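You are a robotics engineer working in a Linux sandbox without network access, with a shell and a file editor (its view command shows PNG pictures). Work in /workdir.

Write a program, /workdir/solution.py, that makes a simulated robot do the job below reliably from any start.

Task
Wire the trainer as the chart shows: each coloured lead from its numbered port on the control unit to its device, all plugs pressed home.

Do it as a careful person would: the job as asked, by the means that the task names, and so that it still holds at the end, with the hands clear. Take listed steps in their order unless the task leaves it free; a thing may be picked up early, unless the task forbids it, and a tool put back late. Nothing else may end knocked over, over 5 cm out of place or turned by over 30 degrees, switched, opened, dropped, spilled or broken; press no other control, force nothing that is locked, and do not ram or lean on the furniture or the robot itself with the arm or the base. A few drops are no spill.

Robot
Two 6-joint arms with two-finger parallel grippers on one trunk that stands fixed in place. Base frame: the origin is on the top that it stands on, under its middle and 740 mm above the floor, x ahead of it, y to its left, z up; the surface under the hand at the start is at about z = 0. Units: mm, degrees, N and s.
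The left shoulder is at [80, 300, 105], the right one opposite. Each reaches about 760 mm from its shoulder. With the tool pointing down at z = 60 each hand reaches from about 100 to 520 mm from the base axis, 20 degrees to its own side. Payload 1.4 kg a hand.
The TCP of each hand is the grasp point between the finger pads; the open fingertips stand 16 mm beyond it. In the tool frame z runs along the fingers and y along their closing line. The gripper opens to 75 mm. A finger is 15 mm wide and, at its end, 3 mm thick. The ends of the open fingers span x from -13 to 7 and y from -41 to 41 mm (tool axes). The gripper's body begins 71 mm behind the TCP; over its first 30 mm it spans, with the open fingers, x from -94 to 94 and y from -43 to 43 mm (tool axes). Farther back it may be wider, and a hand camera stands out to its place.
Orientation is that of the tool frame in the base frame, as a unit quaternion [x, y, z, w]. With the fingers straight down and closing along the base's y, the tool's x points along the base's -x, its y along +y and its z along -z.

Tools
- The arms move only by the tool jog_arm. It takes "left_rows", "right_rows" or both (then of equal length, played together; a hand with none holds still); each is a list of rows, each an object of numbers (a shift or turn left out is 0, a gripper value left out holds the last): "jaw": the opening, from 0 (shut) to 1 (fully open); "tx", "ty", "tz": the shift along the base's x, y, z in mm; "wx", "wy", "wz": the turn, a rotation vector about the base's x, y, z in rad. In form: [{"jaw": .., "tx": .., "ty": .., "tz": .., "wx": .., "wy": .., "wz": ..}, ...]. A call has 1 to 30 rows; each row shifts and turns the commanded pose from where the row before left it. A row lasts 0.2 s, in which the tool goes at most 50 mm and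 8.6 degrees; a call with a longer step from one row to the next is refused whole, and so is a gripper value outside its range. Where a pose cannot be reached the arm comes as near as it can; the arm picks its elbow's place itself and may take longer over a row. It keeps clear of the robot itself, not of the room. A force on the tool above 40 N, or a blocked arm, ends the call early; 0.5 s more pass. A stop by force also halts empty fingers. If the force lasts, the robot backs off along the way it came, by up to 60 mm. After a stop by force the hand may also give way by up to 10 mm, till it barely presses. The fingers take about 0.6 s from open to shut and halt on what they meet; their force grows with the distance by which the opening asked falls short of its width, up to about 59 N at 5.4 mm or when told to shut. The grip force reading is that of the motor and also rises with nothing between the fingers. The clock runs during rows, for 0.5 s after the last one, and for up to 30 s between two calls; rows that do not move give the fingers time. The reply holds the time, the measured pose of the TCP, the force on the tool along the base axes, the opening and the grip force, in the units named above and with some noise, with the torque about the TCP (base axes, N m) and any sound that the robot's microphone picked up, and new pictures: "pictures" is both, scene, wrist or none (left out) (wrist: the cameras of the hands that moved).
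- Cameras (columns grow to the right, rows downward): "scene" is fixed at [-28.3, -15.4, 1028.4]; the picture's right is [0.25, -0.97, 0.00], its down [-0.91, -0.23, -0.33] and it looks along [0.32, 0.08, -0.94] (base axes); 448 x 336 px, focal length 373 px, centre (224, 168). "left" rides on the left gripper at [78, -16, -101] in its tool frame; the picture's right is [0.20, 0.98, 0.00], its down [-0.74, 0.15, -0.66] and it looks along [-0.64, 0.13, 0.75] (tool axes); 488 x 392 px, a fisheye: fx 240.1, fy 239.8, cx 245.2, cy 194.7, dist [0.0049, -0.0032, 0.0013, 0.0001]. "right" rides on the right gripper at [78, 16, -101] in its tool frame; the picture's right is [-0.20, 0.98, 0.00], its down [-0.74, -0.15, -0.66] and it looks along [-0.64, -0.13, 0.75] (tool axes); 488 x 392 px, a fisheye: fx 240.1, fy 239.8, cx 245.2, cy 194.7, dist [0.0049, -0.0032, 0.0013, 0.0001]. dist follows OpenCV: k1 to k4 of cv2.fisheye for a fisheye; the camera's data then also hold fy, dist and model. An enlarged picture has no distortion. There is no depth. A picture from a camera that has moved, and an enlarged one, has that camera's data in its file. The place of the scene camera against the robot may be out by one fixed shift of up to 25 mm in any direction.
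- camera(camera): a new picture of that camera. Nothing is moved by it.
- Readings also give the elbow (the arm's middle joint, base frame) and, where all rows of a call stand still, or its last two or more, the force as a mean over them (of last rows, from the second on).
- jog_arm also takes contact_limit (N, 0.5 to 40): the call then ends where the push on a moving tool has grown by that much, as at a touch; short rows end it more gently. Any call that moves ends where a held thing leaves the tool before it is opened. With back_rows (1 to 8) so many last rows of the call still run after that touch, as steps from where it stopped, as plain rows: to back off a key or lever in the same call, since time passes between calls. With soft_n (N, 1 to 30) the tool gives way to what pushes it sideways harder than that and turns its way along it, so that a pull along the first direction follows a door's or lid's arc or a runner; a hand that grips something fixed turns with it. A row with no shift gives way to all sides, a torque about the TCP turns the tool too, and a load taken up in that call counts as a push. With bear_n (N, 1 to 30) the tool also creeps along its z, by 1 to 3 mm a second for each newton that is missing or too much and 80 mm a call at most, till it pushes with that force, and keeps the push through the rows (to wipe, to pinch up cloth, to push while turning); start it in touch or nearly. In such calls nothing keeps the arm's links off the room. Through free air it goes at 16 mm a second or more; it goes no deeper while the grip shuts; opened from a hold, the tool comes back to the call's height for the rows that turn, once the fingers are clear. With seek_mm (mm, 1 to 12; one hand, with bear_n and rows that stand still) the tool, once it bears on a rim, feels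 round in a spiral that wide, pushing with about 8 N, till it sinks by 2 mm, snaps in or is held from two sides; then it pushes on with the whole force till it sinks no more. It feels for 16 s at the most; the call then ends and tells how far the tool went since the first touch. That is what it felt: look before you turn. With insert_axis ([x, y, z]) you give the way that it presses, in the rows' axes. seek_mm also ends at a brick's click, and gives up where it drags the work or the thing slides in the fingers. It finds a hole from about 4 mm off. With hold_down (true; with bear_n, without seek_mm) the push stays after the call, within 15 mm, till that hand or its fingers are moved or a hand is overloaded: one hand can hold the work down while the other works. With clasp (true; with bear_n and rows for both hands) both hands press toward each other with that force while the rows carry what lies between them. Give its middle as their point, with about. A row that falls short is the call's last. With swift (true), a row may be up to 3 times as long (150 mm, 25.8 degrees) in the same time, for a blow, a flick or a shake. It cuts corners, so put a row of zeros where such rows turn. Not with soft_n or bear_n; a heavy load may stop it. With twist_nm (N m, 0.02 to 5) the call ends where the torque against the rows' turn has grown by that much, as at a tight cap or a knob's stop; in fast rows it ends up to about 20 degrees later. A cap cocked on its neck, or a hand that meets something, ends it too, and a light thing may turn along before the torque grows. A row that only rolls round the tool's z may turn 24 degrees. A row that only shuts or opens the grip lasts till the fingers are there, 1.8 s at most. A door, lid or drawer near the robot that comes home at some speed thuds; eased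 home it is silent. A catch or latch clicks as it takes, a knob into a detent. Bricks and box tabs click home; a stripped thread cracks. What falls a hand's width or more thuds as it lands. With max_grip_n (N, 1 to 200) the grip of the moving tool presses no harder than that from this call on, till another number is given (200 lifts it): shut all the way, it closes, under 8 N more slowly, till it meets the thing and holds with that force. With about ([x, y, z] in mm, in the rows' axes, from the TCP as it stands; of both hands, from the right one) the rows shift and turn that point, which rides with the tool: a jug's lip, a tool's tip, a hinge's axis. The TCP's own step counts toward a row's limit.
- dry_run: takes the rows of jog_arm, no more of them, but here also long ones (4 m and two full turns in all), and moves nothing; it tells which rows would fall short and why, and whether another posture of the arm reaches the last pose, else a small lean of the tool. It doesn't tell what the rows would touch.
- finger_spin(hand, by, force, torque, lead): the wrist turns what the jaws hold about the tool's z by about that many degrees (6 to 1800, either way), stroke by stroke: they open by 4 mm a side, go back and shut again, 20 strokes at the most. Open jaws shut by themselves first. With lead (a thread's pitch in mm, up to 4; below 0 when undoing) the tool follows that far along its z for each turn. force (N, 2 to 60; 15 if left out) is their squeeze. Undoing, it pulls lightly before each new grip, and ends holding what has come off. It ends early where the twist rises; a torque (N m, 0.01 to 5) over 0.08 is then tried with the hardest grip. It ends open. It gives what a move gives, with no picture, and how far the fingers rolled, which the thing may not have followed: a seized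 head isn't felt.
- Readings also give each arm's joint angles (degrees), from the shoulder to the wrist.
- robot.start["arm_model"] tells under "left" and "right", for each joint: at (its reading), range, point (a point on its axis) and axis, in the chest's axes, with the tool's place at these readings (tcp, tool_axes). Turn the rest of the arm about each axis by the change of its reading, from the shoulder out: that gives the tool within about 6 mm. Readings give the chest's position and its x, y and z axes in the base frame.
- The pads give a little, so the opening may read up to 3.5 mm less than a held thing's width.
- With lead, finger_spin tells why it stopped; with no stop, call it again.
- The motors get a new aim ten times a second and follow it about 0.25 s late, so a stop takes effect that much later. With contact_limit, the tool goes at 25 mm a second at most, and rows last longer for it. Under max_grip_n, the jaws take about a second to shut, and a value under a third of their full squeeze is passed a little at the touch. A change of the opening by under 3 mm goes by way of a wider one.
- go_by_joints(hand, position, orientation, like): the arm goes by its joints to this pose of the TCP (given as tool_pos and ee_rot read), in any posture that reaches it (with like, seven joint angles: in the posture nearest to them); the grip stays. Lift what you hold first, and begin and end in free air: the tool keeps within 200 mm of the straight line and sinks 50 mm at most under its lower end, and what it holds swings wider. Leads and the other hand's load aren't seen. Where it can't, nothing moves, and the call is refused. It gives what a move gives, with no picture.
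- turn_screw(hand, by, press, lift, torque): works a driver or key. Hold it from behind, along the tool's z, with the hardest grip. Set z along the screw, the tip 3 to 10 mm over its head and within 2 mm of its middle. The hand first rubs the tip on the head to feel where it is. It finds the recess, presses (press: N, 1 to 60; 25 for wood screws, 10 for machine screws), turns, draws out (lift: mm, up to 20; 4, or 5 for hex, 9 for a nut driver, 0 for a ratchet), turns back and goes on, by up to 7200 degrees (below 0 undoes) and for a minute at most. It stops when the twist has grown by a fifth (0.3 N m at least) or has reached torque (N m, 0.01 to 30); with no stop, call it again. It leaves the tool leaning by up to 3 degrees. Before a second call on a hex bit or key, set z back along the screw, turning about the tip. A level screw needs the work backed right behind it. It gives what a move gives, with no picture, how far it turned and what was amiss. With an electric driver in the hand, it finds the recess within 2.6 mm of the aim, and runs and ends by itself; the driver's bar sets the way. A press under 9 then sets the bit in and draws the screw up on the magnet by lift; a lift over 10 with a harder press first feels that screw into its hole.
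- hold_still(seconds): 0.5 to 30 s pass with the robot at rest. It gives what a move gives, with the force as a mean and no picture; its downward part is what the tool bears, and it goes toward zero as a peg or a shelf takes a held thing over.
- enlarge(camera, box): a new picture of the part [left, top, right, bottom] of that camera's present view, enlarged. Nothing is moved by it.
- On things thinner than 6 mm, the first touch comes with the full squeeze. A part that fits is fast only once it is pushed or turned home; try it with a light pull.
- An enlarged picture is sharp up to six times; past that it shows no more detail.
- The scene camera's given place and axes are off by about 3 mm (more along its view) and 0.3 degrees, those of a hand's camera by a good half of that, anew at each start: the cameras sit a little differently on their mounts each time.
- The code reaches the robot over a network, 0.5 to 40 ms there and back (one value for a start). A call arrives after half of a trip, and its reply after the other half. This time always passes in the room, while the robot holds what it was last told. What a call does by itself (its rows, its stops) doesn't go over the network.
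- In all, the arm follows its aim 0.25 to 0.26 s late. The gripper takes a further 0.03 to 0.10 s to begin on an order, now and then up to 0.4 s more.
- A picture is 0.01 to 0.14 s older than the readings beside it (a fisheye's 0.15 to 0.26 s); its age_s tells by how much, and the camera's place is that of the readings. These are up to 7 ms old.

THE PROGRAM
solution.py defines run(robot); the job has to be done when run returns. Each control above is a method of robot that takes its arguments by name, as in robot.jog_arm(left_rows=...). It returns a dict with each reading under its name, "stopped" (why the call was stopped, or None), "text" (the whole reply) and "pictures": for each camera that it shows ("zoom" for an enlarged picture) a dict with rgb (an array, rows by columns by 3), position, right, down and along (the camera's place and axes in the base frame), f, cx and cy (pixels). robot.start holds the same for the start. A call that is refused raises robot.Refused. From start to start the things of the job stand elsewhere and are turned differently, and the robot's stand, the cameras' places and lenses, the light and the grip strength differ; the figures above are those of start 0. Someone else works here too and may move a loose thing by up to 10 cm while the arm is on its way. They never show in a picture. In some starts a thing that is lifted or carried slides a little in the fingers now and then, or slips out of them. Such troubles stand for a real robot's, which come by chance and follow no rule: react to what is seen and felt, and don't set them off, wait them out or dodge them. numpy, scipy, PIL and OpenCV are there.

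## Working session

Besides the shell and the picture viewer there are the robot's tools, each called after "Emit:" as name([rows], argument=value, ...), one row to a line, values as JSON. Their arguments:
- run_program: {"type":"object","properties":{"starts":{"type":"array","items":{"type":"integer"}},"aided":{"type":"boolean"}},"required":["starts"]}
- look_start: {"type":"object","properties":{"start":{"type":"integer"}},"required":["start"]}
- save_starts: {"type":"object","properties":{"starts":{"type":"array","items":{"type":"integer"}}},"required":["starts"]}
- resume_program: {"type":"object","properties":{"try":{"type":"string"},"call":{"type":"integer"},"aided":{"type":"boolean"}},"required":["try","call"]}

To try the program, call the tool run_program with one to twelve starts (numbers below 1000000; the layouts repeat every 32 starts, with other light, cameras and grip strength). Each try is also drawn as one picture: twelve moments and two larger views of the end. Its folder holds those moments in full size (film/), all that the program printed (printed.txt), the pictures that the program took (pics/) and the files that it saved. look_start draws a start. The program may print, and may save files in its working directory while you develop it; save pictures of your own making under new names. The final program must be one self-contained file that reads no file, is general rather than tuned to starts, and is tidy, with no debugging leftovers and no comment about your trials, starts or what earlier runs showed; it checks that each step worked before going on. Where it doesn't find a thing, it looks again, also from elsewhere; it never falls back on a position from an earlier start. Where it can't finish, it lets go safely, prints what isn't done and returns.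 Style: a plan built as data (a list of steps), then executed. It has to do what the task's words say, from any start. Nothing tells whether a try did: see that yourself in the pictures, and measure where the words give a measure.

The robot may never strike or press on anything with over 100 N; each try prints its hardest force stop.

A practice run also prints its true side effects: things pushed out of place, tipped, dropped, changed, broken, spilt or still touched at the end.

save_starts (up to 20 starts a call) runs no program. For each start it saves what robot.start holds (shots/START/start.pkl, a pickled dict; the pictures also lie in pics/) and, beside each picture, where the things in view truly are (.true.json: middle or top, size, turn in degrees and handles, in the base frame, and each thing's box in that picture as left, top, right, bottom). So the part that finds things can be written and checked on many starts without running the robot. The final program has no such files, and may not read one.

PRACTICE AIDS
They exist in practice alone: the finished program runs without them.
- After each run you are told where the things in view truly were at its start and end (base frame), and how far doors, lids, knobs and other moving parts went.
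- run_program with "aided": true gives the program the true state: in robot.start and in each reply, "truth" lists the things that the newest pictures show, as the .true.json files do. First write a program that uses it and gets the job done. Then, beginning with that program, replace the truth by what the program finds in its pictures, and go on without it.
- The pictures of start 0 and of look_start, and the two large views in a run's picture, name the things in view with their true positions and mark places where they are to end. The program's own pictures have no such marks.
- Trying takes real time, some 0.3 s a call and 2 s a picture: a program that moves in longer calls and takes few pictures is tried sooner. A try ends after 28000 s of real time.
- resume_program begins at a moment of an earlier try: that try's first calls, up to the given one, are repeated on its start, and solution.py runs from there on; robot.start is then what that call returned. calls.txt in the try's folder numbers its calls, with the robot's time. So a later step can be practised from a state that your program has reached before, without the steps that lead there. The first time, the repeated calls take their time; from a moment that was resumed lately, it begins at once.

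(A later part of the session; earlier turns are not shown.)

```bash
cd /workdir && cat src/e_hand.py src/f_work.py
```

```text
# ---------------------------------------------------------------- the hands

FINGER_SECTIONS = [((7, -11), 5, 19), ((10, -28), 9, -14), ((10, -48), 28, -54), ((10, -48), 28, -75)]
FINGER_END = np.array([(5.5, 0.1, 16), (-5.3, 0.1, 16), (5.5, 3, 16), (-5.3, 2.5, 16),
                       (5.5, 0.1, 0), (-19.8, 0.1, 0), (5.5, 5.9, 0), (-19.8, 4.5, 0)])


class Hand(Arm):
    """An arm that keeps track of where its tool truly is in the trainer frame.

    A Kalman filter holds the trainer's pose in the base frame, each joint's offset and its sag under load.
    """

    def __init__(self, robot, side):
        super().__init__(robot, side)
        self.lens = Picture(robot.start["pictures"][side])
        self.trainer = None
        self.errors = np.zeros(18)
        self.doubt = np.diag(np.r_[[20.0] * 3, np.radians([0.7, 0.7, 3] + [2] * 6 + [1.5] * 6)] ** 2)
        self.seen_at = self.joints

    def offsets(self, joints, errors):
        pose, slope = self.forward(joints)
        weight = carry(pose, [-40, 0, -130]) - pose[:3, 3]
        load = (slope[2] + np.cross(slope[3:].T, weight)[:, 2]) / [400, 400, 300, 100, 100, 100]
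        return errors[6:12] + errors[12:] * load

    def tool(self, joints=None, errors=None):
        joints, errors = self.joints if joints is None else joints, self.errors if errors is None else errors
        return inverse(shifted(self.trainer, errors[:6])) @ self.forward(joints + self.offsets(joints, errors))[0]

    def joints_for(self, tool):
        """The joint readings at which the tool truly has this pose, and by how many mm they miss it."""
        joints, miss = self.solve(shifted(self.trainer, self.errors[:6]) @ tool, self.joints)
        return joints - self.offsets(joints - self.offsets(joints, self.errors), self.errors), miss

    def obstacles(self):
        """The corners of convex things that stand before the camera, in the tool's frame."""
        fingers = [[(x, side * (self.opening / 2 + y), z) for xs, thick, z in FINGER_SECTIONS[k:k + 2]
                    for x in xs for y in (-1.2, thick)] for side in (-1, 1) for k in range(3)]
        return fingers + [list(itertools.product((8, -90), (-48, 48), (-60, -130)))]

    def hidden(self):
        """A mask of what these obstacles hide."""
        mask = np.zeros(self.lens.grey.shape, np.float32)
        for corners in map(np.array, self.obstacles()):
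            pixels = self.lens.project(carry(inverse(self.mount), (corners[:, None] + corners).reshape(-1, 3) / 2))
            cv2.fillConvexPoly(mask, cv2.convexHull(pixels.astype(np.int32)), 1)
        return mask

    def enlarge(self, middle, half, balance):
        left, top = np.clip(np.round(middle - half), 0, self.lens.size - 2 * half).astype(int).tolist()
        reply = self.robot.enlarge(camera=self.side, box=[left, top, left + 2 * half, top + 2 * half])
        return Picture(reply["pictures"]["zoom"], balance)

    def shoot(self):
        self.note(self.robot.jog_arm(**{self.side + "_rows": [{"tx": 0.0}]}, pictures="wrist"))
        return Picture(self.reply["pictures"][self.side])

    def centre_camera(self):
        """Corrects the camera's place on the gripper by where it sees the fingertips against the table."""
        def edges(pose):
            fingers = [outline(pose, (FINGER_END + (0, self.opening / 2, 0)) * (1, side, 1), 0.5) for side in (-1, 1)]
            points, normals, tangents = map(np.vstack, zip(*fingers))
            return [part[points[:, 2] > 5] for part in (points, normals, tangents)]
        whole = self.shoot()
        picture = self.enlarge(whole.project(carry(inverse(self.mount), (0, 0, 12))), 42, whole.balance)
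        dark = -cv2.GaussianBlur(np.minimum(picture.rgb.max(2), 120), (0, 0), 1.0)
        fits = [fit_outlines(picture, dark, edges, inverse(self.mount), [2, 2, 2, 0.3, 0.3, 0.3],
                             (5, 4, 2.5, 1.5, 1, 0.7), inverse(self.mount) @ placed(y=y)) for y in (-3, 0, 3)]
        seen, share = max(fits, key=lambda fit: fit[1])
        if share > 0.7:
            self.mount = inverse(seen)
        return share > 0.7

    def find_trainer(self):
        whole = self.shoot()
        hidden = self.hidden()
        guesses = [placed(0, 0, SOCKET_Z, roll=roll) @ inverse(placed(x, 0, SOCKET_Z, yaw)) @ whole.reading
                   for x in range(380, 580, 20) for yaw in range(-12, 13, 4) for roll in (-4.5, -1.5, 1.5, 4.5)]
        loose = np.diag(np.r_[[20.0] * 3, np.radians([4] * 3)] ** 2)
        fits = [fit_face([whole], hidden, camera, loose, camera, (5, 4, 3, 2, 1.2, 0.7))
                for camera in match_face(whole, hidden, guesses, 200, 50)[:5]]
        camera, _, agreeing, share = max(fits, key=lambda fit: fit[2])
        if agreeing < 120 or share < 0.5:
            return False
        trainer = whole.reading @ inverse(camera)
        self.trainer = placed(trainer[0, 3], trainer[1, 3], 0, yaw_of(trainer))
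        return self.look(start=camera)

    def look(self, start=None, focus=None):
        """Takes pictures and corrects the filter by them.

        They are enlarged round `focus`, a point of the tool's frame, and where most of the trainer's face shows.
        """
        whole = self.shoot()
        hidden, expected = self.hidden(), self.tool() @ self.mount
        back = inverse(expected if start is None else start)
        pixels = whole.project(carry(back, FACE_POINTS))
        pixels = pixels[whole.shows(pixels) & (whole.sample(hidden, pixels[None])[0] == 0)]
        pixels = pixels[abs(pixels[:, 0] - whole.centre[0]) < 200]
        self.pictures = [whole]
        if focus is not None:
            self.pictures.append(self.enlarge(whole.project(carry(inverse(self.mount), focus)), 42, whole.balance))
        while len(self.pictures) < 3 and len(pixels) > 8:
            near = abs(pixels[:, None] - pixels).max(2) < 66
            group = near[near.sum(1).argmax()]
            self.pictures.append(self.enlarge((pixels[group].min(0) + pixels[group].max(0)) / 2, 70, whole.balance))
            pixels = pixels[~group]

        moved = np.minimum(abs(self.joints - self.seen_at), 0.3)
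        self.doubt[6:12, 6:12] += np.diag(np.radians(0.08) ** 2 + np.radians(0.4) ** 2 * moved / 0.3)
        self.seen_at = self.joints
        slope = np.stack([step_between(expected, self.tool(errors=self.errors + d) @ self.mount) / 1e-4
                          for d in np.eye(len(self.errors)) * 1e-4], 1)
        covariance = slope @ self.doubt @ slope.T
        fit = fit_face(self.pictures, hidden, expected, covariance, expected if start is None else start,
                       (4, 3, 2, 1.2, 0.7, 0.6))
        if fit[3] < 0.55:
            guesses = [shifted(expected, [x, 0, 0, roll, 0, yaw]) for x in (-10, 0, 10)
                       for roll in (-0.03, 0, 0.03) for yaw in (-0.03, 0, 0.03)]
            fit = max([fit] + [fit_face(self.pictures, hidden, expected, covariance, camera, (4, 3, 2, 1.2, 0.7, 0.6))
                               for camera in match_face(whole, hidden, guesses, 30, 24)[:2]], key=lambda f: f[2])
        camera, left, agreeing, share = fit
        if agreeing < 16 or share < 0.5:
            return False
        gain = self.doubt @ slope.T @ np.linalg.inv(covariance)
        for _ in range(2):
            self.errors = self.errors + gain @ step_between(self.tool() @ self.mount, camera)
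        self.doubt -= gain @ (covariance - left) @ gain.T
        return True

    def go(self, *tools, stride=25.0):
        """Moves through these poses of the tool, ending within a few mm of the last."""
        aims = [self.joints_for(tool)[0] for tool in tools]
        if len(aims) > 1 and not self.glide(aims[:-1], stride, 0):
            return False
        return self.steer(aims[-1], stride)

    def settle(self, tool, tolerance):
        """Adds to the aim what the joints still lack for this pose of the tool."""
        for _ in range(2):
            if np.linalg.norm(self.tool()[:3, 3] - tool[:3, 3]) > tolerance:
                self.glide([self.aim + self.joints_for(tool)[0] - self.joints], 6.0)


# ---------------------------------------------------------------- handling plugs

TIP = np.array([BODY_LENGTH / 2 + PIN_LENGTH, 0, 0])
HOME_DEPTH, SEATED_DEPTH, SNAP_DEPTH, HOLDING_DEPTH = 9.6, 8.8, 7.0, 4.0
WORK_OPENING, HOVER = 28.0, 36.0
FLAT_WIDTH, DIAGONAL_WIDTH = 15.5, 19.3
CARRY_Z, LOWEST_RELEASE, REACH_ACROSS = 150.0, 20.0, 150.0
PLUG_BOX = list(itertools.product((-26, 15.5), (-8.5, 8.5), (-8.5, 8.5)))
JOINT_MARGINS = np.radians([(5, 5), (5, 5), (30, 5), (5, 5), (5, 5), (5, 5)])
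TRAINER_BOXES = [(-8, 335, 10), (0, 100, 92), (0, 322, 71), (10, 322, 118), (100, 335, 400)]
GRIPPER_EDGES = np.array([(x, side * (WORK_OPENING / 2 + 3 + 0.3 * (16 - z)), z) for z in range(16, -72, -3)
                          for x in (0.98 * z - 21, 6) for side in (-1, 0, 1)]
                         + list(itertools.product((-94, 100), (-43, 43), (-71, -101))))

# Zones round the place of a pinch as x, y and z, each with the share of it that other leads may cover.
BODY_ZONES = [((-17, 6), (-6, 6), (9.5,), 0.04), ((-12, 3), (-18, 18), (0,), 0.2)]
CABLE_ZONES = [((-12, 3), (-13, 13), (-5.5,), 0.04)]

Hold = collections.namedtuple("Hold", "along tilt yaw")
HOLDS = [Hold(along, tilt, yaw) for along in (0, -42) for tilt, yaw in ((35, 0), (0, 0), (35, 180), (0, 180))]
WORK_HOLD = HOLDS[0]


class Trouble(Exception):
    """A step has not worked. The message tells what was seen or felt."""


def grip(hold):
    """The tool's pose in the frame of the plug whose body or cable it holds."""
    ahead, height = (6, 9) if hold.along else (13, 13.5)
    return placed(hold.along, yaw=hold.yaw) @ tool_pose(-ahead * hold.tilt / WORK_HOLD.tilt, 0, height, 0, hold.tilt)


def in_socket(socket, depth=HOME_DEPTH):
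    """The pose of a plug whose pin is this deep in a socket."""
    return placed(depth - TIP[0], SOCKET_Y[socket], SOCKET_Z)


def raised(pose, height):
    return shifted(pose, [0, 0, height])


def upright(plug):
    """A lying plug's pose as the fingers take it: square to the table, and following its slope as far as they can."""
    pitch = np.clip(-np.degrees(np.arcsin(plug[2, 0])), -6, 30)
    return placed(*plug[:2, 3], max(plug[2, 3], BODY_HALF), yaw_of(plug), pitch)


def on_edge(plug):
    """Whether a plug is rolled so far that it does not lie on one of its flats."""
    return abs(plug[2, 1:3]).min() > np.sin(np.radians(12))


def behind(x):
    """Where a plug that lies at x, or is to end there, is raised or lowered."""
    return np.clip(x - 55, -215, -130)


def carry_height(way):
    return np.minimum(CARRY_Z, 50 + way)


def apart(a, b):
    return np.linalg.norm(a[:2, 3] - b[:2, 3])


def room_for(tool):
    """How far the gripper stays from the trainer in this pose."""
    x, y, z = carry(tool, GRIPPER_EDGES).T
    return min(np.max([front - x, abs(y) - half, z - top], 0).min() for front, half, top in TRAINER_BOXES)


class Worker(Hand):
    """A hand that finds, takes, lays down and plugs in plugs. `held` is a held plug's pose in the tool's frame."""

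    def __init__(self, robot, side, depths):
        self.held = self.hold = None
        self.depths = depths
        super().__init__(robot, side)

    def obstacles(self):
        plugs = [inverse(self.tool()) @ in_socket(socket) for socket in self.depths]
        plugs += [] if self.held is None else [self.held]
        return super().obstacles() + [carry(plug, PLUG_BOX) for plug in plugs if (inverse(self.mount) @ plug)[2, 3] > 30]

    def can_reach(self, tool):
        joints, miss = self.joints_for(tool)
        pose = self.forward(joints)[0]
        return (miss < 1 and (np.c_[joints - self.limits[:, 0], self.limits[:, 1] - joints] > JOINT_MARGINS).all()
                and (self.sign * carry(pose, [(0, 0, 0), (0, 0, -186)])[:, 1] > -REACH_ACROSS).all()
                and not self.off_foot(pose, 4).any())

    @functools.lru_cache(maxsize=None)
    def can_take(self, x, y, yaw, hold=WORK_HOLD):
        tool = placed(x, y, BODY_HALF, yaw) @ grip(hold)
        return room_for(tool) > 2 and self.can_reach(tool)

    @functools.lru_cache(maxsize=None)
    def can_plug_in(self, socket):
        return self.can_reach(in_socket(socket, HOME_DEPTH + 10) @ grip(WORK_HOLD))

    def view_from(self, viewpoint):
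        """Goes to a pose of the base frame that is given for the left hand and mirrored for the right."""
        x, y, z, yaw, tilt = viewpoint
        joints = self.solve(tool_pose(x, self.sign * y, z, self.sign * yaw, tilt))[0]
        if abs(self.opening - WORK_OPENING) > 4:
            self.set_jaws(WORK_OPENING)
        if abs(joints - self.aim).max() > 1e-3:
            self.swing(joints)

    def move(self, *tools, **options):
        if not self.go(*tools, **options):
            raise Trouble(f"the {self.side} arm was stopped: {self.reply['stopped'] or 'out of reach'}")

    def bring(self, *plugs, **options):
        """Moves the held plug through these poses."""
        self.move(*[plug @ inverse(self.held) for plug in plugs], **options)

    def set_jaws(self, opening):
        self.play([{"jaw": opening / FULL_OPENING}, {"tx": 0.0}])

    def camera(self):
        return self.tool() @ self.mount

    def close_up(self, pose, along=0):
        """An enlarged picture of the place of a plug, and of its cable as far as `along`."""
        point = carry(inverse(self.camera()) @ pose, (along / 2, 0, 0))
        half = int(np.clip((35 - along / 2) * self.lens.focal[0] / np.linalg.norm(point), 42, 100))
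        return self.enlarge(self.lens.project(point), half, self.pictures[0].balance)

    def make_out(self, picture, colour, guess):
        """The plug that lies near `guess` in an enlarged picture: its pose, and how well it is seen."""
        camera = self.camera()
        found = [pose for rating, pose in lying_plugs(picture, camera, colour, guess[:2, 3], (80, 80)) if rating > 0.55]
        if not found:
            return guess, 0
        lying = min(found, key=lambda pose: apart(pose, guess))
        seen, share = fit_plug(picture, inverse(camera) @ lying, [3, 3, 1, 1, 1, 6])
        if share < 0.85 or tail_shows(picture, colour, seen) < 0.7:
            sight = lying[:3, 3] - camera[:3, 3]
            starts = [shifted(lying, sight * height / sight[2]) @ placed(0, 0, 0, yaw, pitch, roll)
                      for height, pitch, roll in ((0, 0, 0), (2, 0, 45), (5, 0, 0), (9, 30, 0)) for yaw in (0, 180)]
            fits = [fit_plug(picture, inverse(camera) @ start, [4, 4, 3, 12, 10, 8]) for start in starts + [guess]]
            seen, share = max([(seen, share + 0.06)] + fits,
                              key=lambda fit: fit[1] + 0.25 * tail_shows(picture, colour, fit[0]))
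        return camera @ seen, share

    def depth_in(self, socket, colour):
        """How deep a plug of this colour is seen to sit in a socket: minus infinity if it is not there."""
        picture, back = self.close_up(in_socket(socket)), inverse(self.camera())
        fits = [fit_plug(picture, back @ in_socket(socket, depth) @ placed(roll=roll), [2, 0.7, 0.7, 8, 3, 3])
                for depth in (HOME_DEPTH, 6, 2) for roll in (0, -22, 22, 45)]
        seen, share = max(fits, key=lambda fit: fit[1])
        body = cover(picture.grey.shape, picture.project(carry(seen, BODY))) > 0
        if share > 0.45 and likeness(picture, colour)[body].mean() > 0.4:
            return carry(self.camera() @ seen, TIP)[0]
        return -np.inf

    def others_in_the_way(self, picture, colour, plug, hold):
        """Whether another lead lies where the fingers would close on it or round it."""
        foreign = np.max([likeness(picture, other) for other in HUES if other != colour], 0) > 0.5
        back = inverse(self.camera()) @ plug @ placed(hold.along, yaw=hold.yaw)
        for *box, most in CABLE_ZONES if hold.along else BODY_ZONES:
            zone = cover(foreign.shape, picture.project(carry(back, list(itertools.product(*box))))) > 0
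            if zone.any() and foreign[zone].mean() > most:
                return True
        return False

    def see_held(self):
        """Measures how the plug sits in the fingers, and gives its pose."""
        if self.opening < 10:
            self.held = None
            raise Trouble("the plug is no longer in the fingers")
        self.look(focus=self.held[:3, 3])
        picture, expected, spread = self.pictures[1], inverse(self.mount) @ self.held, [3, 1, 3, 1.5, 6, 1.5]
        roll = 45 if self.opening > FLAT_WIDTH else 0
        seen, share = fit_plug(picture, expected, spread, True, roll, (0.9, 0.7, 0.5, 0.4))
        if share < 0.8:
            fits = [fit_plug(picture, expected @ placed(x, 0, z), spread, True, roll)
                    for x in (-5, 0, 5) for z in (-3, 0, 3)]
            seen, share = max([(seen, share + 0.05)] + fits, key=lambda fit: fit[1])
        if share < 0.55:
            raise Trouble("the plug cannot be made out in the fingers")
        self.held = self.mount @ seen
        return self.tool() @ self.held

    def get_over(self, colour, plug, hold):
        """Hovers over a lying plug. Gives its pose as seen from there, and whether another lead is in the way."""
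        for _ in range(3):
            self.move(raised(upright(plug) @ grip(hold), HOVER), stride=35.0)
            self.look()
            picture = self.close_up(plug, hold.along)
            plug, share = self.make_out(picture, colour, plug)
            if share < 0.4:
                raise Trouble(f"the {colour} plug is not where it was seen")
            tool = upright(plug) @ grip(hold)
            if room_for(tool) < 0 or self.joints_for(tool)[1] > 1:
                break
            miss = step_between(self.tool(), tool)
            if np.linalg.norm(miss[:2]) < 11 and abs(miss[5]) < np.radians(10):
                return plug, self.others_in_the_way(picture, colour, upright(plug), hold)
        raise Trouble(f"the hand does not get over the {colour} plug")

    def grasp(self, plug, hold, rolled):
        """Closes the fingers on a plug or its cable. A plug that is `rolled` may be taken across its edges."""
        self.move(raised(plug @ grip(hold), 20), plug @ grip(hold), stride=10.0)
        self.settle(plug @ grip(hold), 2.5)
        self.set_jaws(0)
        reached = inverse(self.tool()) @ plug
        self.held, self.hold = frame(inverse(grip(hold))[:3, :3], reached[:3, 3] * (1, 0, 1)), hold
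        least, most = (1, 7) if hold.along else (12.5, DIAGONAL_WIDTH if rolled else FLAT_WIDTH)
        if not least < self.opening < most:
            width = self.opening
            self.let_go()
            raise Trouble(f"the fingers shut on {width:.1f} mm, which is not the lead alone")

    def lift(self):
        """Draws the held plug backward, out from under whatever lies on its front."""
        plug = self.tool() @ self.held
        away = shifted(plug, [min(0, -25 * plug[0, 0]), -25 * plug[1, 0], 30])
        self.bring(raised(plug, 6), away, stride=14.0)
        if not self.hold.along:
            self.see_held()

    def carry_to(self, target):
        """Lifts the lead over the others and lowers it behind the target, so that it is drawn and not swept."""
        start = self.tool() @ self.held
        top = carry_height(apart(start, target))
        tops = [placed(x, pose[1, 3], top, yaw_of(pose))
                for x, pose in ((behind(start[0, 3] + 45), start), (behind(target[0, 3]), target))]
        for a, b in itertools.pairwise([start, *tops, raised(tops[1], min(0, 70 - top)), target]):
            step = step_between(a, b)
            count = int(np.linalg.norm(step[:3]) / 95) + 1
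            for part in range(1, count + 1):
                self.bring(shifted(a, step * part / count), stride=32.0)
                if np.linalg.norm(step_between(self.tool(), self.tool(self.aim))[:3]) > 28:
                    raise Trouble("the lead is caught and holds the hand back")
                if self.opening < (0.7 if self.hold.along else 10):
                    self.held = None
                    raise Trouble("the lead has slipped out of the fingers")

    def let_go(self):
        self.glide([self.joints], 12.0, 0)
        self.set_jaws(WORK_OPENING)
        self.held = None
        self.go(raised(self.tool() @ placed(z=-12), 8), raised(self.tool() @ placed(z=-30), 25), stride=14.0)

    def lay(self, spot):
        self.carry_to(raised(spot @ placed(-15), 22))
        self.look()
        tool = spot @ inverse(self.held)
        self.move(raised(tool, max(LOWEST_RELEASE - tool[2, 3], 0)), stride=10.0)
        self.let_go()

    def put_back(self, plug):
        """Lays the held plug where it was taken from, or else straight below, and lets go whatever happens."""
        now = self.tool() @ self.held
        clear = shifted(now, [min(0, -60 - now[0, 3]), 0, 0])
        height = max(now[2, 3], min(CARRY_Z, apart(now, plug)))
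        way = [clear, raised(clear, height - now[2, 3]), raised(plug @ placed(-25), height - plug[2, 3]), raised(plug, 20)]
        self.go(*[pose @ inverse(self.held) for pose in way])
        tool = self.tool()
        self.go(raised(tool, min(LOWEST_RELEASE + 4 - tool[2, 3], 0)), stride=12.0)
        self.let_go()

    def leaning(self, joints, force):
        """The aim at which the arm, held at these joint angles, pushes the plug ahead with this force."""
        pose, slope = self.forward(joints)
        plug = pose @ self.held
        push = force * plug[:3, 0]
        return joints + slope.T @ np.r_[push, np.cross(carry(plug, TIP) - pose[:3, 3], push)] / STIFFNESS

    def tip_at(self, socket):
        """How deep the held plug's tip is in a socket, and how far off its middle."""
        tip = carry(self.see_held(), TIP) - (0, SOCKET_Y[socket], SOCKET_Z)
        return tip[0], np.linalg.norm(tip[1:])

    def start_pin(self, socket):
        """Carries the held plug to a socket and sets its pin into the mouth."""
        self.carry_to(in_socket(socket, -28))
        self.see_held()
        for _ in range(10):
            if room_for(in_socket(socket) @ inverse(self.held)) < 0.5:
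                raise Trouble("the plug sits too far back in the fingers")
            self.bring(in_socket(socket, -14), stride=10.0)
            self.bring(in_socket(socket, -2), stride=6.0)
            if self.tip_at(socket)[1] > 1.9:
                continue
            joints = self.joints_for(in_socket(socket, 3) @ inverse(self.held))[0]
            self.glide([self.led(joints, self.joints)], 3.0, 1)
            self.glide([self.leaning(self.aim, 4)], 6.0, 2)
            depth, off = self.tip_at(socket)
            if depth > 1.0 and off < 1.3:
                return
        raise Trouble(f"the pin does not find socket {socket}")

    def press_home(self, socket):
        """Presses the held plug in, harder each time, and lets it go. Gives how deep it then sits."""
        self.sounds.discard("snap")
        for force in (22, 27, 32):
            plug = self.tool() @ self.held
            joints = self.joints_for(plug @ placed(HOME_DEPTH - carry(plug, TIP)[0]) @ inverse(self.held))[0]
            self.glide([self.leaning(joints, force)] * 4 + [joints], 35.0, 1)
            depth, off = self.tip_at(socket)
            if depth < 1 or off > 2.5:
                break
            if depth > (SNAP_DEPTH if "snap" in self.sounds else SEATED_DEPTH):
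                self.let_go()
                return HOME_DEPTH
        if depth < HOLDING_DEPTH:
            raise Trouble(f"the plug does not go home in socket {socket}")
        self.let_go()
        return min(depth, SNAP_DEPTH)
```

```bash
cd /workdir && cat src/g_plan.py src/g_view.py
```

```text
# ---------------------------------------------------------------- planning

# The two ends of a lead follow each other, the left one first, so `end ^ 1` is the other end.
ENDS = [(colour, socket) for colour, *sockets in CHART for socket in sorted(sockets, key=SOCKET_Y.get, reverse=True)]
HOME_PLACES = np.array([(HOME_DEPTH - TIP[0], SOCKET_Y[socket], 0) for _, socket in ENDS])
SPOTS = np.array([(x, y, 0.0) for x in range(-175, -60, 35) for y in range(-300, 301, 30)])
CABLE_LENGTH, DRAG_FROM, TAUT_AT = 380.0, 240.0, 300.0
SEEN_BLUR, FORESEEN_BLUR = 3.0, 8.0

# A place is x, y and heading of a plug. A cable is a list of x, y and blur in mm.
# `under[a, b]` tells that lead a passes under lead b if they touch, and `links[a, b]` is the sum of the signs
# of those crossings. Carrying a plug of a cannot change that sum. If both sums are not 0, the leads are hooked.
Lead = collections.namedtuple("Lead", "places loose cable homes")
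Layout = collections.namedtuple("Layout", "places loose cables under links")
Step = collections.namedtuple("Step", "action hand end hold target outcome")
Draft = collections.namedtuple("Draft", "score paid layout steps")


def leads_of(layout):
    return [Lead(layout.places[2 * k:2 * k + 2], layout.loose[2 * k:2 * k + 2], cable, HOME_PLACES[2 * k:2 * k + 2])
            for k, cable in enumerate(layout.cables)]


def backward(places):
    """The ways in which the cables leave plugs at these places."""
    return -np.stack([np.cos(np.radians(places[..., 2])), np.sin(np.radians(places[..., 2]))], -1)


def cable_course(a, b):
    """Where cables are expected to lie between plugs at the places a and b."""
    ways = backward(a), backward(b)
    boots = [end[:, :2] + 26 * way for end, way in zip((a, b), ways)]
    gap = np.linalg.norm(boots[1] - boots[0], axis=1, keepdims=True)
    slack = 0.6 * np.sqrt(np.maximum(CABLE_LENGTH ** 2 - gap ** 2, 0))
    inward = 0.36 * np.clip((gap - 90) / 150, 0, 1) * (boots[1] - boots[0])
    inward[:, 1] += 0.8 * np.maximum(100 - abs(a[:, 1] - b[:, 1]), 0)
    t = np.linspace(0, 1, 24)[:, None, None]
    curve = ((1 - t) ** 3 * boots[0] + 3 * (1 - t) ** 2 * t * (boots[0] + slack * ways[0] + inward)
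             + 3 * (1 - t) * t ** 2 * (boots[1] + slack * ways[1] - inward) + t ** 3 * boots[1])
    points = np.concatenate([a[None, :, :2], curve, b[None, :, :2]]).swapaxes(0, 1)
    return np.dstack([points, np.full(points.shape[:2], FORESEEN_BLUR)])


def offsets_to(points, others):
    """The x and y offsets from each point to each of the others."""
    return [others[..., None, :, k] - points[..., k, None] for k in (0, 1)]


def nearness(points, others, reach, blur):
    """Rises from 0 to 1 as each point comes within reach of one of the others."""
    x, y = offsets_to(points, others)
    return expit((reach - np.sqrt((x * x + y * y).min(-1, initial=1e6))) / blur)


def touching(lead, other):
    """Whether the cable of one lead touches that of another, of which there may be many outcomes."""
    blur = lead.cable[:, 2].max(initial=0) + other.cable[..., 2].max(initial=0)
    gaps = cdist(lead.cable[:, :2], other.cable[..., :2].reshape(-1, 2)).min(0, initial=99)
    return gaps.reshape(other.cable.shape[:-1]).min(-1, initial=99) < 1.4 * blur


def crossings(course, other):
    """For each pair of segments of two courses: 1 if the other crosses to the left, -1 if to the right, else 0."""
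    def passing(line, points):
        (x, y), way = offsets_to(line[..., :-1, :], points), np.diff(line, axis=-2)
        return np.diff((way[..., :1] * y > way[..., 1:2] * x).astype(np.int8))
    return passing(course, other) * abs(passing(other, course)).swapaxes(-1, -2)


def hindrance(places, other, covers, along=0):
    """The cost of taking plugs beside another lead. If that covers their cables close behind them, it also snags."""
    pinch, blur = places[..., :2] - along * backward(places), other.cable[..., 2].max(initial=SEEN_BLUR)
    boots = other.places[..., :2] + np.where(other.loose, 12, 35)[..., None] * backward(other.places)
    by_plugs = 3 * nearness(pinch, np.concatenate([other.places[..., :2], boots], -2), 25, blur)
    by_cable = np.where(covers | (along != 0), 3, 1) * nearness(pinch, other.cable, 16, blur)
    return np.maximum(by_plugs, by_cable) + covers * nearness(places[..., :2] + 38 * backward(places), other.cable, 16, blur)


def hindered(layout, end, places, along=0):
    return sum(hindrance(places, other, layout.under[end // 2, k], along)
               for k, other in enumerate(leads_of(layout)) if k != end // 2)


def flanks(places, lead):
    """Whether each place lies within a lead's loop, and else on which side of it: left is 1 and right is -1."""
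    (x, y), (plug_x, plug_y) = offsets_to(places, lead.cable), offsets_to(places, lead.places)
    left, right = [((abs(x) < 12) & (side * y > 0)).any(-1) | ((plug_x < 12) & (side * plug_y > 0)).any(-1)
                   for side in (1, -1)]
    return left & right, 1 * right - left


def passes(lead, other, goals):
    """Whether each plug of a lead passes another lead on the way to these goals, and whether just one lies within it."""
    (inside, side), (goal_inside, goal_side) = flanks(lead.places, other), flanks(goals, other)
    return (inside != goal_inside) | (side * goal_side < 0), inside[..., :1] != inside[..., 1:]


def tangling(drawn_out, hooks, movable):
    """The cost of carrying a lead that another covers, if it is drawn out from under that or ends hooked round it."""
    return (0.3 + 1.7 * drawn_out + 4.7 * hooks) * (1 + 0.5 * movable)


def clash(lead, other, covered):
    """About what another lead, as it lies now, adds to the cost of wiring this one."""
    if not lead.loose.any():
        return 0
    covered, movable = np.asarray(covered)[..., None], other.loose.any(-1, keepdims=True)
    taking = hindrance(lead.places, other, covered) * np.where(movable, 0.6, 1)
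    passing, pinned = passes(lead, other, lead.homes)
    carrying = covered * tangling(passing & ~pinned, passing & pinned, movable)
    return (taking * lead.loose).sum(-1) + (carrying * lead.loose).max(-1)


def coming_clash(lead, index):
    """About what it costs if the lead with this index is wired while this one lies as it does."""
    return 2.5 * np.tanh(clash(lead, WIRED[index], touching(WIRED[index], lead)) / 2.5)


def strain(left, right):
    """The cost of having a lead's plugs so far apart that one is dragged, or so close that the lead curls."""
    spread = np.linalg.norm(left[..., :2] - right[..., :2], axis=-1)
    return (np.maximum(spread - DRAG_FROM, 0) / 130) ** 2 + (np.maximum(75 - left[..., 1] + right[..., 1], 0) / 25) ** 2


WIRED = [Lead(homes, np.zeros(2, bool), cable_course(homes[:1], homes[1:])[0], homes)
         for homes in HOME_PLACES.reshape(-1, 2, 3)]
ORDERS = np.array([np.greater.outer(ranks, ranks) for ranks in itertools.permutations(range(len(CHART)))])


class Planner:
    """A beam search for the order of moves that wires all leads without burying or tangling one."""

    def __init__(self, hands, layout, setbacks, detours):
        self.hands, self.layout, self.setbacks, self.detours = hands, layout, setbacks, detours
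        self.spots = {hand: np.array([hand.can_take(*spot) for spot in SPOTS.tolist()]) for hand in hands}

    @staticmethod
    def stretch(hand, y):
        """A small cost for reaching across to the other arm's side."""
        return np.maximum(-(y + hand.trainer[1, 3]) * hand.sign, 0) / 600

    @staticmethod
    def surely_takes(hand, x, y, yaw):
        """Whether a hand can take a plug that is expected about there."""
        return all(hand.can_take(round(x / 35) * 35 - 10, round(y / 30) * 30, round(yaw / 20) * 20 + off) for off in (-20, 20))

    def moves_needed(self, end, places):
        """About how many moves take a plug from each of these places to its socket."""
        takers = [[hand for hand in self.hands if self.surely_takes(hand, *place)] for place in places.tolist()]
        return np.array([1 if any(hand.can_plug_in(ENDS[end][1]) for hand in hands) else 2 if hands else 3 for hands in takers])

    def price(self, layout, end, hand, hold):
        """The cost of taking a plug with this hand and hold: infinite if it cannot."""
        x, y, yaw = place = layout.places[end]
        if (place == self.layout.places[end]).all():
            able = hand.can_take(round(x), round(y), round(yaw), hold)
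        else:
            able = hold == WORK_HOLD and self.surely_takes(hand, x, y, yaw)
        if not able:
            return np.inf
        unmoved = np.linalg.norm(place[:2] - self.layout.places[end, :2]) < 40
        return (1 + 0.6 * (hold != WORK_HOLD) + self.stretch(hand, y) + unmoved * self.setbacks[end, hand.side, hold.along]
                + hindered(layout, end, place[None], hold.along)[0])

    def choices(self, layout, end):
        """The ways to move a plug: a hold and targets, with the best hand and its price for each target.

        Holds other than the working one only lay the plug nearby, to turn it or to free it.
        """
        place, targets = layout.places[end], np.vstack([SPOTS, HOME_PLACES[end]])
        prices = [self.price(layout, end, hand, WORK_HOLD) for hand in self.hands]
        totals = np.array([np.where(np.r_[self.spots[hand], hand.can_plug_in(ENDS[end][1])],
                                    price + self.stretch(hand, targets[:, 1]), np.inf)
                           for hand, price in zip(self.hands, prices)])
        able = totals.min(0) < np.inf
        if able.any():
            yield WORK_HOLD, targets[able], totals.argmin(0)[able], totals.min(0)[able]
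        for hold, (index, hand) in itertools.product(HOLDS[1:] if min(prices) > 2.5 else [], enumerate(self.hands)):
            price = self.price(layout, end, hand, hold)
            if price < min(prices):
                near = SPOTS[np.linalg.norm(SPOTS[:, :2] - place[:2], axis=1) < 130, :2].tolist()
                targets = [(*spot, heading) for heading in ((-100, 100) if hold.yaw else (0,)) for spot in near
                           if abs(wrapped(heading + hold.yaw) - wrapped(place[2] + hold.yaw)) < 150
                           and hand.can_take(*spot, heading, hold)]
                if targets:
                    yield hold, np.array(targets, float), [index] * len(targets), price

    def outcomes(self, layout, end, targets):
        """For each target of a plug: how its lead then lies, and what the move costs apart from other leads."""
        lead, mate = leads_of(layout)[end // 2], layout.places[end ^ 1]
        places = np.repeat(lead.places[None], len(targets), 0)
        places[:, end % 2] = targets
        way, home = np.linalg.norm(targets[:, :2] - layout.places[end, :2], axis=1), (targets == HOME_PLACES[end]).all(1)
        idle = (way < 45) & (abs(targets[:, 2] - layout.places[end, 2]) < 35)
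        detours = (self.detours[end] + max(self.detours.total() - 2, 0)) * (layout.loose == self.layout.loose).all()
        setback = 0.3 * (targets[:, 0] < -150) + np.maximum(layout.places[end, 0] - targets[:, 0] - 50, 0) / 250
        cost = strain(places[:, 0], places[:, 1]) + way / 3000 + setback + 2 * idle * ~home
        span = np.linalg.norm(mate[:2] - np.c_[behind(targets[:, 0]), targets[:, 1]], axis=1)
        if layout.loose[end ^ 1]:
            excess = span - DRAG_FROM - 0.9 * (CARRY_Z - carry_height(way))
            drag = unit(np.c_[np.full(len(targets), -230), targets[:, 1]] - mate[:2]) * np.maximum(excess, 0)[:, None]
            turned = np.clip(excess / 60 + 0.8, 0, 1) * (45 * np.sign(mate[1] - targets[:, 1]) - mate[2])
            places[:, 1 - end % 2] += np.c_[drag, turned]
            track = mate[:2] + drag[:, None] * np.array([0.4, 0.7, 1.0, 1.3])[:, None]
            plugs = layout.places[layout.loose & (np.arange(len(ENDS)) // 2 != end // 2)]
            cost += (excess > 10) * nearness(track, plugs, 35, FORESEEN_BLUR).max(1)
        else:
            cost = np.where(home, 0, cost + 9 * (span > TAUT_AT))
        loose = lead.loose & ~np.outer(home, np.arange(2) == end % 2)
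        return Lead(places, loose, cable_course(places[:, 0], places[:, 1]), lead.homes), cost + 0.4 * detours * ~home

    def outlook(self, index, lead):
        """About what is left to pay for a lead by itself, for each of its outcomes."""
        places, loose = lead.places.reshape(-1, 2, 3), lead.loose.reshape(-1, 2)
        moves = sum(self.moves_needed(2 * index + k, places[:, k]) * loose[:, k] for k in (0, 1) if loose[:, k].any())
        first = np.minimum(strain(lead.homes[0], places[:, 1]), strain(places[:, 0], lead.homes[1]))
        return moves + np.minimum(first, 1.3) * loose.all(1)

    def grow(self, draft):
        """The most promising drafts that are one move longer."""
        layout, leads = draft.layout, leads_of(draft.layout)
        covered = layout.under & [[touching(a, b) for b in leads] for a in leads] | (layout.links != 0)
        left = np.array([[self.outlook(a, lead)[0] if a == b else clash(lead, other, covered[a, b])
                          for b, other in enumerate(leads)] for a, lead in enumerate(leads)])
        coming = np.array([[coming_clash(lead, b) if a != b and other.loose.any() else 0.0
                            for b, other in enumerate(leads)] for a, lead in enumerate(leads)])
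        for end in np.flatnonzero(layout.loose):
            mine = end // 2
            others = [index for index in range(len(leads)) if index != mine]
            for hold, targets, hands, prices in self.choices(layout, end):
                lead, costs = self.outcomes(layout, end, targets)
                under, links, later = (np.repeat(table[None], len(targets), 0) for table in (covered, layout.links, coming))
                later[~lead.loose.any(1), :, mine] = 0
                ahead = self.outlook(mine, lead) + left[np.ix_(others, others)].sum()
                for other in others:
                    pinned = layout.links[mine, other]
                    links[:, other, mine] = pinned + crossings(lead.cable[..., :2], leads[other].cable[:, :2]).sum((1, 2))
                    drawn_out = passes(leads[mine], leads[other], targets[:, None])[0][:, end % 2] & (pinned == 0)
                    hooks = abs(pinned * links[:, other, mine])
                    costs += covered[mine, other] * tangling(drawn_out, hooks, leads[other].loose.any())
                    under[:, mine, other] &= ~drawn_out
                    under[:, other, mine] = ~under[:, mine, other] | (links[:, other, mine] != 0)
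                    touches = touching(leads[other], lead)
                    ahead += clash(lead, leads[other], touches & under[:, mine, other])
                    ahead += clash(leads[other], lead, touches & under[:, other, mine])
                    later[:, mine, other] = coming_clash(lead, other) if leads[other].loose.any() else 0
                ahead += np.tensordot(later, ORDERS, [(1, 2), (1, 2)]).min(1)
                ahead += 2 * abs(links * links.swapaxes(1, 2)).sum((1, 2))
                costs += draft.paid + prices
                for k in {*(costs + ahead).argsort()[:2], len(targets) - 1}:
                    after = Layout(layout.places.copy(), layout.loose.copy(), list(layout.cables), under[k], links[k])
                    after.places[2 * mine:2 * mine + 2], after.loose[end] = lead.places[k], lead.loose[k, end % 2]
                    after.cables[mine] = lead.cable[k]
                    step = Step("lay down" if after.loose[end] else "plug in", self.hands[hands[k]], end, hold, targets[k], after)
                    yield Draft(costs[k] + ahead[k], costs[k], after, draft.steps + [step])

    @staticmethod
    def best_of(drafts, count):
        """The best drafts that differ from each other, with no more than three that took the same plugs in turn."""
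        chosen, kinds = {}, collections.Counter()
        for draft in sorted(drafts, key=lambda draft: draft.score):
            key = np.round(draft.layout.places[:, :2] / 50).astype(int).tobytes()
            kind = draft.layout.loose.tobytes(), draft.steps[-1].action == "lay down" and draft.steps[-1].end
            if key not in chosen and kinds[kind] < 3 and len(chosen) < count:
                chosen[key] = draft
                kinds[kind] += 1
        return list(chosen.values())

    def plan(self, width=10):
        """Each round plugs in one more plug, after up to three moves that only lay plugs elsewhere."""
        beam = [Draft(0.0, 0.0, self.layout, [])]
        while True:
            drafts, further = beam, []
            for _ in range(4):
                grown = [longer for draft in drafts for longer in self.grow(draft)]
                further = self.best_of(further + [d for d in grown if d.steps[-1].action == "plug in"], width)
                limit = further[0].score + 2.5 if further else np.inf
                drafts = self.best_of([d for d in grown if d.steps[-1].action == "lay down" and d.score < limit], width)
            if not further:
                self.cost = beam[0].score
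                return beam[0].steps
            beam = further


# ---------------------------------------------------------------- following the cables

MAP_CORNER = np.array([-400.0, -465.0])
MAP_GRID = np.stack(np.meshgrid(np.arange(MAP_CORNER[0], -8), np.arange(MAP_CORNER[1], 465), [2.0]), -1)[:, :, 0]
PACE, BENDS = 5.0, np.linspace(-24, 24, 9)


def follow(tint, start, goal):
    """A cable's course over a map of its colour between two places: a beam search that bridges hidden stretches."""
    courses, scores, finished = start[None, None], np.zeros(1), []
    for left in np.arange(CABLE_LENGTH + 25, 0, -PACE):
        tips = np.repeat(courses[:, -1], len(BENDS), 0)
        tips[:, 2] += np.tile(BENDS, len(courses))
        tips[:, :2] += PACE * backward(tips)
        scores = (scores[:, None] - (BENDS / 34) ** 2).ravel() - 0.3
        scores += Picture.sample(tint, tips[None, :, :2] - MAP_CORNER + 0.5)[0]
        gaps = np.linalg.norm(tips[:, :2] - goal[:2], axis=1)
        order = np.argsort(0.2 * np.maximum(gaps - left, 0) - scores)
        cells = np.round(tips[order] / (4, 4, 15)) @ (1, 1e3, 1e6)
        kept = order[np.sort(np.unique(cells, return_index=True)[1])[:1200]]
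        courses, scores = np.concatenate([courses[kept // len(BENDS)], tips[kept, None]], 1), scores[kept]
        if left < 130:
            totals = scores - 0.5 * gaps[kept] - abs(wrapped(tips[kept, 2] - goal[2] + 180)) / 30
            finished.append((totals.max(), courses[totals.argmax(), :, :2]))
    return max(finished, key=lambda entry: entry[0])[1]


class Overview:
    """The fixed camera, which tells how the cables run and which passes over which."""

    def __init__(self, robot, trainer, plugs):
        """Finds the camera's true pose from where it sees the plugs that the hands have found."""
        self.robot, self.lens = robot, Picture(robot.camera(camera="scene")["pictures"]["scene"])
        self.back = inverse(self.lens.reading) @ trainer
        blobs = {colour: cv2.GaussianBlur(likeness(self.lens, colour), (0, 0), 1.5) for colour in HUES}
        for reach in (40, 6):
            shifts = np.stack(np.meshgrid(*[np.linspace(-reach, reach, 17)] * 3), -1).reshape(17, -1, 3)
            rated = []
            for yaw in np.linspace(-reach, reach, 9) / 10:
                seen = sum(self.lens.sample(blobs[ENDS[end][0]], self.pixels(carry(placed(yaw=yaw), pose[:3, 3]) + shifts))
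                           for end, pose in plugs.items()) - (shifts ** 2).sum(2) / 2e4
                rated.append((seen.max(), placed(*shifts.reshape(-1, 3)[seen.argmax()], yaw)))
            self.back = self.back @ max(rated, key=lambda entry: entry[0])[1]

    def pixels(self, points, picture=None):
        return (picture or self.lens).project(carry(self.back, points))

    def enlarge(self, xs, ys):
        """An enlarged picture of the table between these bounds, or else the whole view."""
        corners = np.clip(self.pixels(list(itertools.product(xs, ys, [0]))), 0, self.lens.size)
        box = np.r_[corners.min(0), corners.max(0)].astype(int)
        if min(box[2:] - box[:2]) < 20:
            return Picture(self.robot.camera(camera="scene")["pictures"]["scene"], self.lens.balance)
        return Picture(self.robot.enlarge(camera="scene", box=box.tolist())["pictures"]["zoom"], self.lens.balance)

    def boot_end(self, plug):
        """The place on the table's map at which a plug's cable is seen to begin."""
        eye, point = inverse(self.back)[:3, 3], carry(plug, (-BODY_LENGTH / 2 - BOOT_LENGTH, 0, 0))
        return np.r_[(eye + (point - eye) * (eye[2] - 2) / (eye[2] - point[2]))[:2], yaw_of(plug)]

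    def courses(self, plugs):
        """Each cable's course from plug to plug, for the poses of all ends."""
        tints = np.zeros((len(CHART),) + MAP_GRID.shape[:2], np.float32)
        for y in (-310, 0, 310):
            picture = self.enlarge((-350, -10), (y - 150, y + 150))
            pixels = self.pixels(MAP_GRID, picture)
            shown = picture.shows(pixels) & (abs(MAP_GRID[..., 1] - y) < 156)
            tints[:, shown] = [picture.sample(likeness(picture, colour), pixels)[shown] for colour, *_ in CHART]
        return [np.vstack([a[:2, 3], follow(cv2.GaussianBlur(np.pad(tint[:-1, :-1], (0, 1)), (0, 0), 1.2),
                                            self.boot_end(a), self.boot_end(b)), b[:2, 3]])
                for tint, a, b in zip(tints, plugs[::2], plugs[1::2])]

    def layout(self, plugs, loose):
        """How the leads lie, for the poses of all ends."""
        courses = self.courses(plugs)
        cables = [np.insert(course[np.linspace(0, len(course) - 1, 40).round().astype(int)], 2, SEEN_BLUR, 1)
                  for course in courses]
        places = np.array([(*plug[:2, 3], yaw_of(plug)) for plug in plugs])
        return Layout(places, loose, cables, *self.layering(courses, loose))

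    def layering(self, courses, loose):
        """Looks closely at each crossing that involves a loose lead, and gives a layout's `under` and `links`."""
        under, links, close_ups = np.zeros((len(CHART),) * 2, bool), np.zeros((len(CHART),) * 2, int), []
        for a, b in itertools.combinations(range(len(CHART)), 2):
            signs = crossings(courses[a], courses[b]) * loose.reshape(-1, 2)[[a, b]].any()
            for i, j in np.argwhere(signs):
                (start, end), (other_start, other_end) = courses[a][i:i + 2], courses[b][j:j + 2]
                share = np.linalg.solve(np.c_[end - start, other_start - other_end], other_start - start)[0]
                x, y = start + share * (end - start)
                spot = np.array([[(x + dx, y + dy, 2) for dx in (-1, 0, 1) for dy in (-1, 0, 1)]])
                picture = next((seen for seen in close_ups if seen.shows(self.pixels(spot, seen), 8).all()), None)
                if picture is None:
                    picture = self.enlarge((x - 70, x + 70), (y - 70, y + 70))
                    close_ups.append(picture)
                tint_a, tint_b = (picture.sample(likeness(picture, CHART[k][0]), self.pixels(spot, picture)).mean()
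                                  for k in (a, b))
                lower, upper, sign = (b, a, signs[i, j]) if tint_a > tint_b else (a, b, -signs[i, j])
                under[lower, upper] = True
                links[lower, upper] += sign
        return under, links
```

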